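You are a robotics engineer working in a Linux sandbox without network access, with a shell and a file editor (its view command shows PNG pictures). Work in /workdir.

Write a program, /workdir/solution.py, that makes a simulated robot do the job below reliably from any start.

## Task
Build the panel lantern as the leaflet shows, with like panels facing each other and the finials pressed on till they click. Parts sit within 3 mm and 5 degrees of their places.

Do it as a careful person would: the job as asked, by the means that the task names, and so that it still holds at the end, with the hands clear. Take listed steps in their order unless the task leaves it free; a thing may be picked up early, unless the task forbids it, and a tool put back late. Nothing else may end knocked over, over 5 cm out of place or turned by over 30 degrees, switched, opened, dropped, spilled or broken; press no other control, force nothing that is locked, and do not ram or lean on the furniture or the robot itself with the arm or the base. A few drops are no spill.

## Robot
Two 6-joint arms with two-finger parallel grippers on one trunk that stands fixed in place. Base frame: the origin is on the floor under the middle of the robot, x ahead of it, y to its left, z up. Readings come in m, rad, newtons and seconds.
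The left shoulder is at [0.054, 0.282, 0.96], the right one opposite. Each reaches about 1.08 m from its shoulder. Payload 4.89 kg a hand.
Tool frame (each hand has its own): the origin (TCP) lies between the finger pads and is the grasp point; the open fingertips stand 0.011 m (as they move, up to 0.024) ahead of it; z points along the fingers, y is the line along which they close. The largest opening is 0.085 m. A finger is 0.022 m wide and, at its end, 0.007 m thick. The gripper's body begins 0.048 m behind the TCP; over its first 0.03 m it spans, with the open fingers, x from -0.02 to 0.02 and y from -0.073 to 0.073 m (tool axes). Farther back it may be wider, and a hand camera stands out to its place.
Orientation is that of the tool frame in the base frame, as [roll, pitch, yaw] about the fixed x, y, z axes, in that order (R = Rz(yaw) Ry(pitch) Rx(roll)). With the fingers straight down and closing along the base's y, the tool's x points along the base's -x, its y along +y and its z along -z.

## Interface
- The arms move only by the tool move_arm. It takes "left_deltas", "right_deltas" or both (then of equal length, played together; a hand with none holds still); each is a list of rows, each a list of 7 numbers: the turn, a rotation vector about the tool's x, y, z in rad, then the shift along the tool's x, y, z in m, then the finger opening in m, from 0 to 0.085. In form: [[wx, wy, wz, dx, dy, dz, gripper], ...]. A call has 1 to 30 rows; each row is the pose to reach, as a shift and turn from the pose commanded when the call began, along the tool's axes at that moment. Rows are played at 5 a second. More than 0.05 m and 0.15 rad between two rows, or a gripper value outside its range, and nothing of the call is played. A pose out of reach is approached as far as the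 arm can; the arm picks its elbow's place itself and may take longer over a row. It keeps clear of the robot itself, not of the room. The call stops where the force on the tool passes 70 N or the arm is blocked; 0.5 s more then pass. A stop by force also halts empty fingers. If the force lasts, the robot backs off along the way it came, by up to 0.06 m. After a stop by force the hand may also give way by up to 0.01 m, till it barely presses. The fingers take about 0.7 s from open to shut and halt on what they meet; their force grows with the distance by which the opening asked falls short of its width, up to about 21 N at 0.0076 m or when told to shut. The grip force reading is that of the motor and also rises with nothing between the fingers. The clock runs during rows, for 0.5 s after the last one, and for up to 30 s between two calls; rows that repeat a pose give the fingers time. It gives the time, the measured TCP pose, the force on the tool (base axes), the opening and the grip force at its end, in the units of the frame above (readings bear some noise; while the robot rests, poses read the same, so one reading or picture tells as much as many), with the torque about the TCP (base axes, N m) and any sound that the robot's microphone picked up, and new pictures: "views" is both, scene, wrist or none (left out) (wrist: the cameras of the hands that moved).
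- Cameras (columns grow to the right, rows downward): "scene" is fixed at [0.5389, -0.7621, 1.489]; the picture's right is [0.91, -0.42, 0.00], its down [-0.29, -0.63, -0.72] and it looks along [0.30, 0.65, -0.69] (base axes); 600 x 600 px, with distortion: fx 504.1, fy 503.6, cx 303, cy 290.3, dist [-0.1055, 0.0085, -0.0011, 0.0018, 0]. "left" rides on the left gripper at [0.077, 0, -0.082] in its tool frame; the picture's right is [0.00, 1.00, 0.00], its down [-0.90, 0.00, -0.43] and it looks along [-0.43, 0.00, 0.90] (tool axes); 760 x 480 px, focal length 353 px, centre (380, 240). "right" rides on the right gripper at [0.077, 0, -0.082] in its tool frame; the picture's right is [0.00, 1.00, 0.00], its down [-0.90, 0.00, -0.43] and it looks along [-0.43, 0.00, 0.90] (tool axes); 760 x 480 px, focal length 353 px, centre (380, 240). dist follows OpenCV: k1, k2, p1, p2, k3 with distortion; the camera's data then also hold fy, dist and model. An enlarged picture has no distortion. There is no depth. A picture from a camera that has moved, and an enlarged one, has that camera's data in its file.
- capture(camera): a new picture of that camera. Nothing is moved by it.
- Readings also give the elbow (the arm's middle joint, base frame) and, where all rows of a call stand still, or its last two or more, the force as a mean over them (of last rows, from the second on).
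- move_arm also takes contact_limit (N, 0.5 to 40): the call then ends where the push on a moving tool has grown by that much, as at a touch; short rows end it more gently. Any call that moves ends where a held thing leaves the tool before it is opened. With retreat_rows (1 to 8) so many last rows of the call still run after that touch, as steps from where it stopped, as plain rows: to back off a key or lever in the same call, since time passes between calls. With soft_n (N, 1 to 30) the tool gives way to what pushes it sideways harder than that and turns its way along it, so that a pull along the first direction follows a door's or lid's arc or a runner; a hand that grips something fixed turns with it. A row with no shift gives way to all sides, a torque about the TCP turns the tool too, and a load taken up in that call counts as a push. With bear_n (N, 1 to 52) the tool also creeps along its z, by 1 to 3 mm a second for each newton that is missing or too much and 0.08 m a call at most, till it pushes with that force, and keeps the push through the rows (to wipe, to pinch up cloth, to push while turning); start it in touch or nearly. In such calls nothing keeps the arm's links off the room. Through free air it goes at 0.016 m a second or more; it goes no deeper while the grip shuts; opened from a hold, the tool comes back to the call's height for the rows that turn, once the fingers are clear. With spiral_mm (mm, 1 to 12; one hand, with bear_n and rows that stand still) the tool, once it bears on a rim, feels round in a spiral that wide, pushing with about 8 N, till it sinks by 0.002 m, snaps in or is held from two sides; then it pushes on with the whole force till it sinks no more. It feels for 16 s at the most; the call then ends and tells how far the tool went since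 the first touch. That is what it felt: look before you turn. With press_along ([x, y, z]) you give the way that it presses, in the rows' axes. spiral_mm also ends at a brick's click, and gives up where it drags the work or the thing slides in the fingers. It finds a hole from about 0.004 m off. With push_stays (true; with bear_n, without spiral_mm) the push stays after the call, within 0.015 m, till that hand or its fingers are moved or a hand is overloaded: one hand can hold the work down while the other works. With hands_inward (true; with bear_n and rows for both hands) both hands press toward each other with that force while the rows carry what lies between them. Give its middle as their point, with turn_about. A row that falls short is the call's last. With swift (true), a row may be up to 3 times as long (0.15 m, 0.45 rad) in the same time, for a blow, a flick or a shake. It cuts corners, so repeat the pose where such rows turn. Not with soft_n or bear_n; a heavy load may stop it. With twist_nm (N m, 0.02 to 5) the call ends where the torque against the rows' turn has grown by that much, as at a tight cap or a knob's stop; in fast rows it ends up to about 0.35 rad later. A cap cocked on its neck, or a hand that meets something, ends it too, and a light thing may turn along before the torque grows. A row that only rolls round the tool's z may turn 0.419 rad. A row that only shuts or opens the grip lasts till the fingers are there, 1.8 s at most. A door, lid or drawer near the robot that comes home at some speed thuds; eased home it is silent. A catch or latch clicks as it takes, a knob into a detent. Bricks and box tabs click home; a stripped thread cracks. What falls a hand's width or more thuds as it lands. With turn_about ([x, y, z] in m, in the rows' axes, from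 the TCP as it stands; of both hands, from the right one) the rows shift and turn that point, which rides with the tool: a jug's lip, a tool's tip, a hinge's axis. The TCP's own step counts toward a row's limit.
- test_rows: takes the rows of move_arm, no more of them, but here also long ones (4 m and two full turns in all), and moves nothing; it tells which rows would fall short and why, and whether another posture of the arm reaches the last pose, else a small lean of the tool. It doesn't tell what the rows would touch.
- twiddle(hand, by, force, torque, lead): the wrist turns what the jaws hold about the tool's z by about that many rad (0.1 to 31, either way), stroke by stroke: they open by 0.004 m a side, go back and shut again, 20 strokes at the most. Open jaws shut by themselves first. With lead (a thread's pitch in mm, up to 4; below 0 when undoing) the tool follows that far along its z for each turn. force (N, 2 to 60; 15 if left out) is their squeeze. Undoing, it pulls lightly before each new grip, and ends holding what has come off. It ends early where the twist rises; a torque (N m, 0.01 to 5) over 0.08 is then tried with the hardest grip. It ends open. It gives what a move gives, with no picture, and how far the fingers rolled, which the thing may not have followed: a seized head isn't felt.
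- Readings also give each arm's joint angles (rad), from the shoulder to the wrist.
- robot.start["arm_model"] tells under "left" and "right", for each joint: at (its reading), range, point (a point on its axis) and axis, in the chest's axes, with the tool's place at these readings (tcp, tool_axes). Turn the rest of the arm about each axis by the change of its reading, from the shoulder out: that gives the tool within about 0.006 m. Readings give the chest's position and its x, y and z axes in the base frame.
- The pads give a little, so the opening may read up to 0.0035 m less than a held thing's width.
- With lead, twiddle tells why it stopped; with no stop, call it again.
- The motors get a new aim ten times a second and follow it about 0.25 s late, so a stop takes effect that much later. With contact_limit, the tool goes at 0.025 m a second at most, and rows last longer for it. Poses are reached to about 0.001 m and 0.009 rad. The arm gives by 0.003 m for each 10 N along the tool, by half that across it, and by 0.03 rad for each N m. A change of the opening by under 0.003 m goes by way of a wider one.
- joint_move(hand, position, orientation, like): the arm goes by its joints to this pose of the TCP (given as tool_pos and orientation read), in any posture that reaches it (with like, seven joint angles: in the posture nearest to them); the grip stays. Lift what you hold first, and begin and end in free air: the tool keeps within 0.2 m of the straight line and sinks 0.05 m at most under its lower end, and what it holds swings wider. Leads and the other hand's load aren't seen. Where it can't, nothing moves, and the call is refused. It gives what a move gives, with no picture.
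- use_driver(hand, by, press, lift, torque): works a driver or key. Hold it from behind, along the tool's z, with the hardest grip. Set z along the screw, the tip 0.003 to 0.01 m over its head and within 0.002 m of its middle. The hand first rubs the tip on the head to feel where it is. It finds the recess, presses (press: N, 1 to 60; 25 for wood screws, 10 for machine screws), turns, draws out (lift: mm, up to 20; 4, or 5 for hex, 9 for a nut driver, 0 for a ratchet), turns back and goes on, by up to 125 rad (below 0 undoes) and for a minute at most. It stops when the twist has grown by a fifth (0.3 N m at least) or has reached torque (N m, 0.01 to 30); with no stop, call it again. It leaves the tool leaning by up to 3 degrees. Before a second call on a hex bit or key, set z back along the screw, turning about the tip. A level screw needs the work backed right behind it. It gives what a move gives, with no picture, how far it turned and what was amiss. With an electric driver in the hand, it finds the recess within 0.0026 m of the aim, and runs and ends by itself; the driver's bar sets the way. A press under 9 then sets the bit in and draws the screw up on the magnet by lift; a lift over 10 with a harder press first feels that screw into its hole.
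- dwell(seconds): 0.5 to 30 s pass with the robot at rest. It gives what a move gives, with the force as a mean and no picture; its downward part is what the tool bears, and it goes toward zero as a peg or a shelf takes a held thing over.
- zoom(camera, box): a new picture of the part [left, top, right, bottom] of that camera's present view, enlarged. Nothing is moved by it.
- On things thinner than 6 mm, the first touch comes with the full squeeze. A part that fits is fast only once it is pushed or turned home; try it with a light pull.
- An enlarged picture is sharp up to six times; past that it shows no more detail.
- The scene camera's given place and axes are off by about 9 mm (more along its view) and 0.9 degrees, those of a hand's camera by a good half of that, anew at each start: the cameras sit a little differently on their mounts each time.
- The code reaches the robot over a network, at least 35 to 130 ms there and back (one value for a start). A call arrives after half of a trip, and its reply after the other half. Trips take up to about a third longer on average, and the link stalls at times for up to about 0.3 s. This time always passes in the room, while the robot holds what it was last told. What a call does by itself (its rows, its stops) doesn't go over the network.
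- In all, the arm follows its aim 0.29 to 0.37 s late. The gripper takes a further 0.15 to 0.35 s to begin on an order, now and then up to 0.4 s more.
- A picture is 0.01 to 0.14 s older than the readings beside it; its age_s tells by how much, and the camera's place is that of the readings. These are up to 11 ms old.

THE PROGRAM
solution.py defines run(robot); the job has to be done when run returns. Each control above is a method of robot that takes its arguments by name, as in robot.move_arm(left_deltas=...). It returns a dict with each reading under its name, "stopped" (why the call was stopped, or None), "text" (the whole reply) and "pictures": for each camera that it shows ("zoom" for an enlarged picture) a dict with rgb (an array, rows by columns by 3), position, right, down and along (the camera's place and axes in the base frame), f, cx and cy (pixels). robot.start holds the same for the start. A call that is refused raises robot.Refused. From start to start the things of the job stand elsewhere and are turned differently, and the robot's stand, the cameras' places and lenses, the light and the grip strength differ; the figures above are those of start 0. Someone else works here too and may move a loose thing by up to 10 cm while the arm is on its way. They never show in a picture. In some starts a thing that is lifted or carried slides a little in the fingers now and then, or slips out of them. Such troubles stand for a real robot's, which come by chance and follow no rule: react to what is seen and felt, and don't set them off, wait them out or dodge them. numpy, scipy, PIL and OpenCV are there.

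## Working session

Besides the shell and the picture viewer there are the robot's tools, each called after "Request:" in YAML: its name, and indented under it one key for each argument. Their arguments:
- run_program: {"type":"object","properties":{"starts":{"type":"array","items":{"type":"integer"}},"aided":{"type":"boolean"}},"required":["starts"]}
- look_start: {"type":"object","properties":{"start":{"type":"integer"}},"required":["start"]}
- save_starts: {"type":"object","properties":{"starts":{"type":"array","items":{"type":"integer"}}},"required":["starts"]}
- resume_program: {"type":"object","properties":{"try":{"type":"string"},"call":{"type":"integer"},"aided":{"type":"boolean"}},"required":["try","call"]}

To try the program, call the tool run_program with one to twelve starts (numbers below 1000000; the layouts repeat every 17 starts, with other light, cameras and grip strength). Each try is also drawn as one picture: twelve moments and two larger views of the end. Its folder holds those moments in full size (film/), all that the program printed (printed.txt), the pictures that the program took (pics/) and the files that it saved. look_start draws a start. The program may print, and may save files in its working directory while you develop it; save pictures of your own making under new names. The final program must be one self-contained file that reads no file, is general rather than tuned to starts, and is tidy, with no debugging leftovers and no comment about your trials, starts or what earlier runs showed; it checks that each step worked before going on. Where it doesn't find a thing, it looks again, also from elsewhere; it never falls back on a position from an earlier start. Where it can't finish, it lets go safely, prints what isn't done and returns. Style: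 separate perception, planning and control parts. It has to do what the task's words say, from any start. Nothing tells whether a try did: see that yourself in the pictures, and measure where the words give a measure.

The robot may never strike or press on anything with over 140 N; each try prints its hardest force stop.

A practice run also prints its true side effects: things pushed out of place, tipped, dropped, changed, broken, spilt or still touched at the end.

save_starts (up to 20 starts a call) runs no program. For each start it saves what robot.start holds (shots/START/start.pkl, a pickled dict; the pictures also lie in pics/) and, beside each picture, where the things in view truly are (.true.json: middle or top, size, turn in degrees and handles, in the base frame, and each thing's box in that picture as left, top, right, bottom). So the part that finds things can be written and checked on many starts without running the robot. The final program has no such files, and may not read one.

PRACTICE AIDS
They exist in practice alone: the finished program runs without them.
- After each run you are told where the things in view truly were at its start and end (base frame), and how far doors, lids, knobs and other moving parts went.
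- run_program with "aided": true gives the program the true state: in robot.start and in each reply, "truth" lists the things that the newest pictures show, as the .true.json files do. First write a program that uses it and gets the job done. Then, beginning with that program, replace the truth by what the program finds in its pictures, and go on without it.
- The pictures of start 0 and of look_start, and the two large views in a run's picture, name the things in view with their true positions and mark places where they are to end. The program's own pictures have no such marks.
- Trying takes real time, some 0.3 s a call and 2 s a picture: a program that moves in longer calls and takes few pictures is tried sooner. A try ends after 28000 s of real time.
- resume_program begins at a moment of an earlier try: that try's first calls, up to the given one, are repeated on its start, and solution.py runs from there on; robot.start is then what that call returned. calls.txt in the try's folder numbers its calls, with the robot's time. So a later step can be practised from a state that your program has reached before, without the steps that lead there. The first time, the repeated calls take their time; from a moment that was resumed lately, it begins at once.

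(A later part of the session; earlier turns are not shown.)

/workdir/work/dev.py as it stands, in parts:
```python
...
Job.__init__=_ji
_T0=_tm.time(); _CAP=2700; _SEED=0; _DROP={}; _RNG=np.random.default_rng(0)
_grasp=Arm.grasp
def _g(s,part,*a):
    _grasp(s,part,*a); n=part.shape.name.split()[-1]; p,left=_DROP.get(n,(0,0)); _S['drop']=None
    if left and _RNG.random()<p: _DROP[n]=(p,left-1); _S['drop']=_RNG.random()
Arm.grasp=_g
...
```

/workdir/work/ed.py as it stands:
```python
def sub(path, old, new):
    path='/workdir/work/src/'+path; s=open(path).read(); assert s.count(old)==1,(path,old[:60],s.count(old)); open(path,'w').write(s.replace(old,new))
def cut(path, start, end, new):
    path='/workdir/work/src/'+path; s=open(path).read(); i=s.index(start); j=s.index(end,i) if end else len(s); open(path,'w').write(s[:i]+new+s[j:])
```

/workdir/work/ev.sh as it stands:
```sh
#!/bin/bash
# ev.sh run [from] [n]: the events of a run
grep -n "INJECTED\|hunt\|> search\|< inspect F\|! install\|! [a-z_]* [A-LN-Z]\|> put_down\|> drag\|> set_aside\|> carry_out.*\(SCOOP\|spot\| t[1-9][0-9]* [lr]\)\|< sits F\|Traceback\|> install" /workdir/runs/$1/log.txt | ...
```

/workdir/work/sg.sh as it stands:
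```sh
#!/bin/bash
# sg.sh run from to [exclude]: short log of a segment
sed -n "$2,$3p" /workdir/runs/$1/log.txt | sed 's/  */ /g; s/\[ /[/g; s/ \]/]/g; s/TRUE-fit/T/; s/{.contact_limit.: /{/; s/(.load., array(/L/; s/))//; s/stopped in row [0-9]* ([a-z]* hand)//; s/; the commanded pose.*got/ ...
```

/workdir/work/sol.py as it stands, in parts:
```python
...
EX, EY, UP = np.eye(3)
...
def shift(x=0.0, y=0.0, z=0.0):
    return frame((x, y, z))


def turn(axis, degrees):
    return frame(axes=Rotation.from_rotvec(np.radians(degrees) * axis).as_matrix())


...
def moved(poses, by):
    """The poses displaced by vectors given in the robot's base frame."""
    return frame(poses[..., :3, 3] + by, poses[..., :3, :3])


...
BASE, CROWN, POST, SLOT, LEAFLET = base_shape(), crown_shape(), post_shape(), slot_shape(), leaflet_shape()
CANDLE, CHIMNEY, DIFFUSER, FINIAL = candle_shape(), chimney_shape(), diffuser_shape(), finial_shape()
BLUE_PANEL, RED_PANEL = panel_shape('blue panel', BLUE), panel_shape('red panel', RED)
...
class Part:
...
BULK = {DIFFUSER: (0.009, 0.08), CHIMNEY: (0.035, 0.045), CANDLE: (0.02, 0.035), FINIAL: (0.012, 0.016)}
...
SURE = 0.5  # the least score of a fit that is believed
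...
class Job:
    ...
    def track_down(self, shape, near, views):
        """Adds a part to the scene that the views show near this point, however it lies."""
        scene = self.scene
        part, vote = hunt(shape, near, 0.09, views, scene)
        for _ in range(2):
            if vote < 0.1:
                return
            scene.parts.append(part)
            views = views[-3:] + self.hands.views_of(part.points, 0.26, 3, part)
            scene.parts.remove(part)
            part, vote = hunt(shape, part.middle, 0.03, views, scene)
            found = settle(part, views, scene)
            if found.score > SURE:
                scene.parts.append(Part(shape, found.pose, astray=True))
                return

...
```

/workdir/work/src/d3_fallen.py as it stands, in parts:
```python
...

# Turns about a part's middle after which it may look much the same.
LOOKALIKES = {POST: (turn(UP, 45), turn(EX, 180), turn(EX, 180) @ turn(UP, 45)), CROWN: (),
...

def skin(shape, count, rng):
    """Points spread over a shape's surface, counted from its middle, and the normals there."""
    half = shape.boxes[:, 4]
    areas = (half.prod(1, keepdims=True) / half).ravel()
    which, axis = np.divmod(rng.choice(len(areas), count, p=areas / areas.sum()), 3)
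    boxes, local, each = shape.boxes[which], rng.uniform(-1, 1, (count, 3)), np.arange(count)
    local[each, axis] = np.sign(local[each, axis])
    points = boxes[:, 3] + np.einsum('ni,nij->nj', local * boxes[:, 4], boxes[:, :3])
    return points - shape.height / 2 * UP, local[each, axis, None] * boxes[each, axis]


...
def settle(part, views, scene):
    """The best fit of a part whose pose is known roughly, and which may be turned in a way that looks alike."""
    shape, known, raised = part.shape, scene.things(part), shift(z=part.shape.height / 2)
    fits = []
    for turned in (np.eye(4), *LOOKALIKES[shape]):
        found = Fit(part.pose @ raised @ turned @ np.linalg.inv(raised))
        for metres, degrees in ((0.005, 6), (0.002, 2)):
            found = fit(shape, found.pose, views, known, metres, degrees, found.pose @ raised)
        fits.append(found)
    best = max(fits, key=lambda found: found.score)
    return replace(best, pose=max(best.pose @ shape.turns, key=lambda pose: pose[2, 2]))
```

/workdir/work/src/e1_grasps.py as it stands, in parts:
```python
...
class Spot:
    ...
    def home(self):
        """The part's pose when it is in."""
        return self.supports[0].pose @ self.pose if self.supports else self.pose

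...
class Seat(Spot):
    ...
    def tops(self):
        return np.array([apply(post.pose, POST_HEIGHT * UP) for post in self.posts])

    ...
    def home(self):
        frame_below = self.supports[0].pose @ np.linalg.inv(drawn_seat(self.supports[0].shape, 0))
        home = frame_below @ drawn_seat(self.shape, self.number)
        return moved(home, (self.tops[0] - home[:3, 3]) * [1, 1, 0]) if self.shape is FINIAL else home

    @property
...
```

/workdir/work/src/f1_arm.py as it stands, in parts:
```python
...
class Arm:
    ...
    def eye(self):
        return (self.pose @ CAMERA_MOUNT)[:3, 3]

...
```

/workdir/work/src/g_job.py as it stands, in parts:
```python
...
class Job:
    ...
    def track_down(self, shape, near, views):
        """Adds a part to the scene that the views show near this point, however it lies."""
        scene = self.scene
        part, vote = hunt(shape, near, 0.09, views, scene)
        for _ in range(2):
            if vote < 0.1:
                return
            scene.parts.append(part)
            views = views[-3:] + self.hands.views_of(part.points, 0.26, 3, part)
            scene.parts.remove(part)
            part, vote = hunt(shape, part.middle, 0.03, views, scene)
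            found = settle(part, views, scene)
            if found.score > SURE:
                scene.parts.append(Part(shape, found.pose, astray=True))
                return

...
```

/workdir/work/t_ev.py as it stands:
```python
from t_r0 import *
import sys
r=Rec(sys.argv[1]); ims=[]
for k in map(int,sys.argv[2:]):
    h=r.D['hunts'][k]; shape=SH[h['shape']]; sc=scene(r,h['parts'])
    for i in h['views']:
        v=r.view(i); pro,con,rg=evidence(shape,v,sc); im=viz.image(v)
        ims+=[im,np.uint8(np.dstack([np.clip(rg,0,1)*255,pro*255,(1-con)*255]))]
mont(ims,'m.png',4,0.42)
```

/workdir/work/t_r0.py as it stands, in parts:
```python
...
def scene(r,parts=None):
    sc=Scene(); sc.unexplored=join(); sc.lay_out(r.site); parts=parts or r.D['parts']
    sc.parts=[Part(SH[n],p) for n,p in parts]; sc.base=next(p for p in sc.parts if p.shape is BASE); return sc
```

```bash
cd /workdir/work; python3 - <<'E'
from ed import *
cut('d3_fallen.py',"# Turns about a part's middle","\n\n\ndef skin","""# Moves about a part's middle after which it may look much the same, beginning with none.
LOOKALIKES = {POST: [shift(z=along) @ turn(EX, over) @ turn(UP, about)
                     for along in (0, -0.017, 0.017) for over in (0, 180) for about in (0, 45)],
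              CROWN: [turn(UP, 0)],
              **dict.fromkeys((BLUE_PANEL, RED_PANEL), [turn(EY, 0), turn(EY, 90)]),
              **dict.fromkeys(BULK, [turn(EX, 0), turn(EX, 90), turn(EY, 90), turn(EX, 180)])}""")
sub('d3_fallen.py',"for turned in (np.eye(4), *LOOKALIKES[shape]):","for turned in LOOKALIKES[shape]:")
sub('g_job.py',"            if found.score > SURE:\n                scene.parts.append(Part(shape, found.pose, astray=True))","            if found.score + 0.1 * vote > SURE + 0.02:\n                scene.parts.append(Part(shape, found.pose, astray=True))")
E
python3 build.py; python3 t_hunt.py 033_start306 1 4 5 7 14; W=150 ./ev.sh 033_start310 5 60 | tail -12 
```

```text
033_start306 1 post 5 vote 0.31 [ 6. 14. 17.] t24 | fit 0.69 [ 0.5 -0.4  1. ] t26 true 26 12.6s 8.2s
033_start306 4 post 5 vote 0.25 [ 3. 10. 12.] t20 | fit 0.63 [ 0.2 -1.1  1.5] t26 true 26 11.9s 8.4s
033_start306 5 post 6 vote 0.27 [ 6. 13. 17.] t24 | fit 0.63 [ 0.4 -1.5  1.7] t26 true 26 12.8s 10.3s
033_start306 7 blue panel 5 vote 0.98 [-2. -4. -1.] t85 | fit 0.46 [-1.7  0.3  1.2] t90 true 90 10.6s 1.3s
033_start306 14 post 5 vote 0.54 [-3. -0.  1.] t47 | fit 0.79 [-1.5  0.3  0.8] t45 true 45 11.9s 9.1s
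1011:1161.7 hunt 14 crown@[-2 -37 142] t14 [117, 118, 119, 120, 121] vote 0.53 T [-0.8 -0.7 1.8] t14
1015:1161.7 ! install ('the crown slipped out of the fingers')
1033:1185.9 > install crown 0
1034:1185.9 > carry_out crown@[-3 -38 143] t14 right t30 c0.4 (0, 0)
1214:1378.9 > install finial 1
1291:1469.0 < sits False
1293:1469.0 ! install ('the finial does not sit in its place')
1294:1469.0 > install finial 1
1307:1475.4 > carry_out finial@[58 58 144] t1 right t30 c0.6 (0, 0)
1440:1590.6 > install finial 3
1503:1659.0 ! review_top RuntimeError('dev time cap')
1504:1659.0 Traceback (most recent call last):
```

```bash
cd /workdir/work; W=170 ./ev.sh 033_start310 5 60 | head -24; ./sg.sh 033_start310 1228 1322 "fit [0-9]* \(base\|post\|crown\)" | awk '!/ fit /{print;n=0} / fit /{if(n++<2)print}' | cut -c1-150 | tail -42
```

```text
301: 304.7 > install post 1
316: 330.7 INJECTED drop of post row 7 of 19
321: 339.5 > search post 3
328: 349.6 hunt 0 post@[-120 155 -3] t81 [31, 32] vote 0.10 T [8.3 -71.8 -12.4] t90
334: 365.4 hunt 1 post@[-115 117 -10] t86 [33, 34] vote 0.08 T [4 -32.9 -5.5] t90
340: 381.9 hunt 2 post@[-123 174 -9] t96 [35, 36] vote 0.01 T [11.9 -90.6 -6.5] t90
346: 397.3 hunt 3 post@[-274 661 -50] t21 [37, 38] vote 0.00 T [254.2 -359.9 108 ] t0
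353: 411.8 hunt 4 post@[-114 85 -15] t89 [39, 40] vote 0.12 T [2.6 -1.2 -1.1] t90
359: 426.3 hunt 5 post@[-18 151 132] t20 [41, 42] vote 0.00 T [-1.2 150 -73.9] t0
365: 440.3 hunt 6 post@[352 -169 86] t109 [43, 44] vote 0.00 T [-293.8 111.4 -23.9] t0
371: 454.8 hunt 7 post@[-217 -737 -9] t105 [45, 46] vote 0.04 T [275.7 679.7 70.7] t0
377: 468.1 hunt 8 post@[198 -727 -2] t70 [47, 48] vote 0.19 T [-139.8 669.3 64.1] t0
379: 468.1 ! install ('the post slipped out of the fingers')
491: 587.7 > install post 3
492: 587.7 > search post 1
498: 599.5 hunt 9 post@[-112 86 -14] t92 [61, 62] vote 0.47 T [0.6 -2.4 -2.2] t90
508: 628.2 hunt 10 post@[-113 86 -13] t91 [61, 62, 63, 64, 65] vote 0.42 T [1.2 -2.1 -2.7] t90
517: 628.2 > carry_out post@[-112 84 -17] t90 right t70 c2.3 (0, 0)
642: 757.0 > install blue panel 1
657: 778.0 INJECTED drop of blue panel row 9 of 11
674: 800.0 < inspect False
675: 800.0 > search blue panel 1
681: 808.5 hunt 11 blue panel@[-41 10 55] t94 [81, 82] vote 0.43 T [0.5 -2.8 5.6] t9
688: 829.8 hunt 12 blue panel@[-40 8 59] t9 [81, 82, 83, 84, 85] vote 0.34 T [-0.1 -0.8 1.1] t9
1452.3 #525 r 4 [50.8 51.5 162.3] e [-0.6 -1. -0.5] 0.33 F [0.2 0.2 -0.5] w19.8 sl93 {3} L[55.2,57.2,134.6] 
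1452.3 < feel_in True
1452.3 > in_grooves right finial@[55. 57. 147.] t1 right t30 c0.6 (0,0)
1452.3 < in_grooves True
1452.3 > send_home right finial@[55. 57. 147.] t1 right t30 c0.6 (0,0)
1454.3 #526 r 8 [50.8 52.4 159.3] e [-0. 0.8 4.1] 0.49 F [-0.2 0.9 -0.6] w19.8 sl93 {3} L[55.1,58.2,131.6] : touch heard: snap
1454.3 < send_home True
1455.9 #527 r 1 [50.9 52.1 159.6] e [-0. 0. 0.3] 0.33 F [-0.2 -0.1 0.] w38.0 sl93 
1458.5 #528 r 8 [35.8 44.9 217.8] e [-0.2 -0.4 0.8] 0.33 F [0.1 0.1 0.1] w38.0 sl97 
1458.5 > sits finial@[58. 58. 145.] t2
1458.5 fit 500 finial [148,149] 0.52/96 mid [57.9 57.1 143.7] d0 [0. -1. -1.5] tilt1.7 T [-0.3 0.6 0.5] t0
1458.5 fit 501 finial [148,149] 0.53/96 mid [57.9 57.1 143.5] d0 [0.3 -0.9 -1.6] tilt2.5 T [-0.4 0.5 0.7] t0
1458.5 > inspect finial@[58. 58. 145.] t2
1460.7 #531 r 2 [1.4 38.5 288.5] e [-1.1 0.7 -0.7] 0.33 F [-0.4 -0.2 -0.2] w38.0 sl68 
1462.7 #532 r 1 [1.4 38.5 288.4] e [-0.7 0.4 -0.5] 0.27 F [0.2 0.6 0.] w85.3 sl68 
1469.0 #534 r 24 [37. -68.3 234.5] e [0.8 -1. -0.4] 0.29 F [0. 0.4 0.4] w85.3 sl93 
1469.0 fit 503 finial [150,151] 0.78/97 mid [57.6 57.4 143.9] d0 [-0.3 -0.7 -1.3] tilt1.6 T [-0.1 0.3 0.3] t0
1469.0 fit 504 finial [150,151] 0.78/97 mid [57.6 57.4 143.7] d0 [-0.3 -0.7 -1.4] tilt1.2 T [-0.1 0.2 0.5] t0
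1469.0 < inspect True
1469.0 < sits False
1469.0 < carry_out False
1469.0 ! install Mishap('the finial does not sit in its place')
1469.0 > install finial 1
1469.0 > inspect finial@[58. 57. 144.] t2
1471.2 #536 r 2 [35.8 -68.4 233.5] e [-0.2 -0.4 -0.1] 0.26 F [0.2 -0.8 0.3] w85.3 sl95 
1475.4 #538 r 14 [-43.3 57.7 262.9] e [-1. -0.3 -0.3] 0.15 F [1.2 -0.9 -0.4] w85.3 sl160 
1475.4 fit 509 finial [152,153] 0.81/98 mid [57.7 57.6 143.9] d0 [0.1 0.1 -0.] tilt1.1 T [-0.2 0.1 0.3] t0
1475.4 fit 510 finial [152,153] 0.82/98 mid [57.7 57.6 143.8] d0 [0. -0. -0.1] tilt0.8 T [-0.2 0. 0.3] t0
1475.4 < inspect True
1475.4 > carry_out finial@[58. 58. 144.] t1 right t30 c0.6 (0,0)
1475.4 > pick finial@[58. 58. 144.] t1 right t30 c0.6 (0,0)
1479.1 #540 r 1 [-43.3 57.7 262.9] e [-0.6 -0.2 -0.2] 0.11 F [-0.2 0.7 0.1] w37.5 sl160 
1483.4 #541 r 16 [35.8 51.8 217.5] e [0.7 0.6 -0.3] 0.29 F [0.2 -0.5 0.1] w37.5 sl90 
1483.4 fit 515 finial [154] 0.82/48 mid [57.6 57.4 143.8] d0 [-0.1 -0.2 -0.1] tilt1.1 T [-0. 0.2 0.4] t0
1483.4 fit 516 finial [154] 0.84/48 mid [57.7 57.4 143.6] d0 [0.1 -0.1 -0.3] tilt1.2 T [-0.2 0.2 0.6] t0
1487.4 #543 r 14 [49.6 54.7 159.3] e [-0.8 -0.7 -0.6] 0.21 F [0. -0.7 -0.5] w37.5 sl89 {4} 
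1489.4 #544 r 1 [49.6 54.7 159.3] e [-0.5 -0.4 -0.4] 0.21 F [-1. 0.7 -0.2] w19.6 sl89 
1492.4 #545 r 10 [50.6 55.5 198.3] e [0.5 0.4 0.6] 0.21 F [1. 0.5 -0.1] w19.6 sl80 {10} L[58.9,57.8,170.4] heard: pop
1492.4 > insert finial@[59. 58. 183.] t1 right t30 c0.6 (0,0)
1493.8 #546 r 2 [48.2 53.2 191.3] e [-0.3 -0.9 0.2] 0.24 F [0.2 0.7 -0.1] w19.6 sl84 L[55.5,57.3,163.3] 
1496.0 #547 l 2 [37.8 215.7 285.9] e [-0.1 1.2 0.5] 0.21 F [-0.3 0. 0.2] w85.3 sl73 
1496.0 > measure right
```

```bash
cd /workdir/work; python3 - <<'E'
from ed import *
sub('e1_grasps.py',"""        return moved(home, (self.tops[0] - home[:3, 3]) * [1, 1, 0]) if self.shape is FINIAL else home
""","""        if self.shape is FINIAL:  # its pin has some play in the crown
            return moved(home, np.clip((self.tops[0] - home[:3, 3]) * [1, 1, 0], -0.0012, 0.0012))
        return home
""")
E
python3 build.py; python3 t_hunt.py 033_start310 0 1 2 4 8;  python3 t_ev.py 033_start310 0 1 2 4; ./sg.sh 033_start310 1214 1262 "fit [0-9]* \(base\|finial\)" | grep fit | cut -c1-150 | head
```

```text
033_start310 0 post 2 vote 0.09 [  8. -71. -12.] t82 | fit 0.69 [ 10.9 -71.7  -5. ] t99 true 90 9.7s 1.7s
033_start310 1 post 2 vote 0.08 [  4. -33.  -5.] t85 | fit 0.68 [  2.2 -16.3  -0.8] t91 true 90 8.8s 2.9s
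033_start310 2 post 2 vote 0.02 [  11. -120.  -60.] t119 | fit 0.00 [  11.1 -120.2  -59.8] t119 true 90 7.9s 0.1s
033_start310 4 post 2 vote 0.12 [ 3. -1. -1.] t89 | fit 0.70 [  0.1 -17.9   2. ] t83 true 90 8.3s 2.5s
033_start310 8 post 2 vote 0.19 [-140.  669.   64.] t70 | fit 0.42 [-132.8  671.1   65.4] t109 true 0 5.7s 3.7s
1443.0 fit 484 crown [146,147] 0.67/90 mid [-2.3 1.4 124.9] d0 [0.1 1.7 -0.5] tilt1.2 T [2.8 -1.7 1.2] t0
1443.0 fit 485 crown [146,147] 0.70/93 mid [-2.4 1.3 124.8] d0 [0. 1.5 -0.7] tilt1.5 T [2.9 -1.6 1.4] t0
1443.0 fit 486 post [146,147] 0.73/147 mid [55.6 57.3 60.8] d0 [-1.9 0. -0.1] tilt0.6 T [3. 1.3 1.4] t0
1443.0 fit 487 post [146,147] 0.78/147 mid [55.6 58.1 59.6] d0 [-2.4 0. -1.3] tilt0.1 T [3. 0.5 2.5] t0
```

View /workdir/work/m.png

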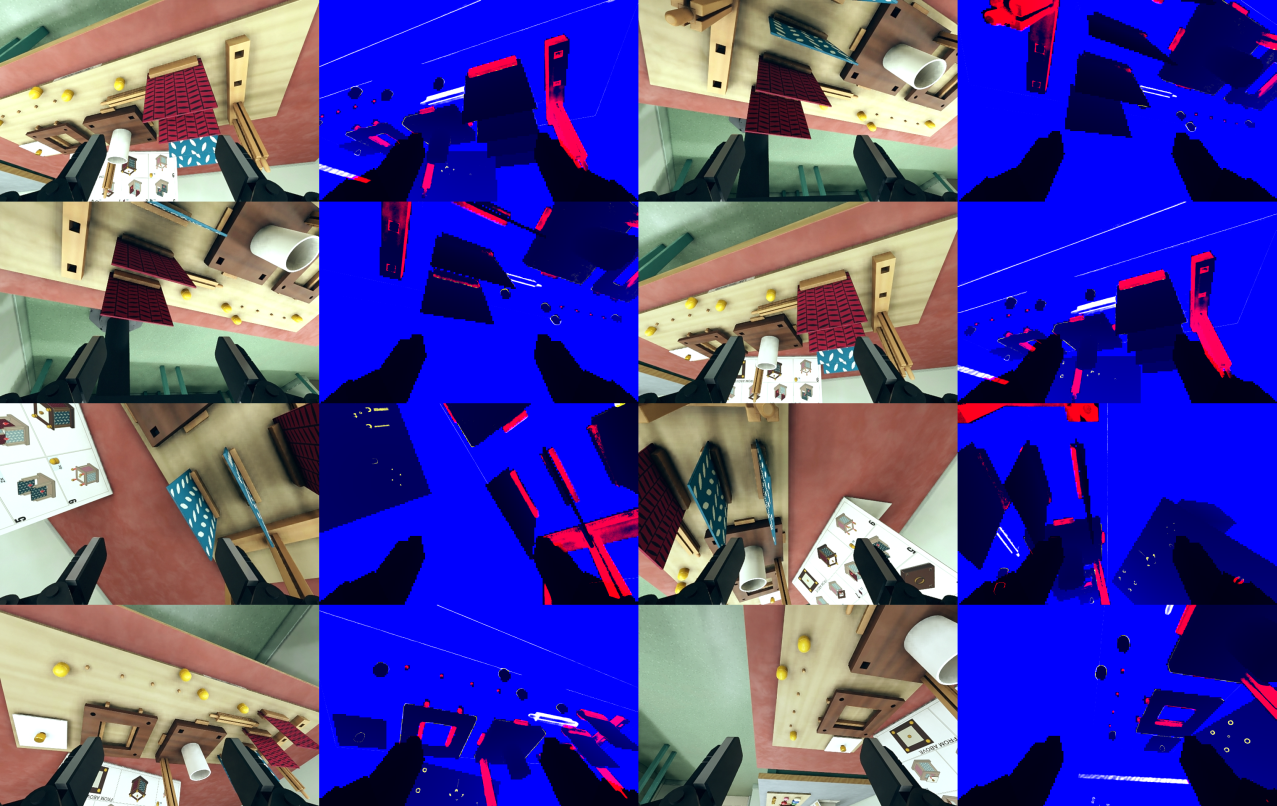

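```bash
cd /workdir/work; python3 - <<'E'
from ed import *
sub('g_job.py',"if vote < 0.1:","if vote < 0.06:")
s=open('dev.py').read().replace("if left and _RNG.random()<p:","if left and _S['job'].scene.site[0,3]<_FAR and _RNG.random()<p:").replace("_SEED=0;","_FAR=0.9; _SEED=0;"); open('dev.py','w').write(s)
open('x_inj.py','w').write("_DROP.update(panel=(0.3,1),post=(0.25,1),crown=(0.3,1),finial=(0.25,1),candle=(0.4,1),chimney=(0.4,1),diffuser=(0.4,1)); _CAP=3000\n")
E
python3 build.py x dev.py x_inj.py; python3 -c "import ast;ast.parse(open('../solution.py').read())"; python3 -m pyflakes sol.py 2>&1 | head
```

```text
python3.13: No module named pyflakes
```

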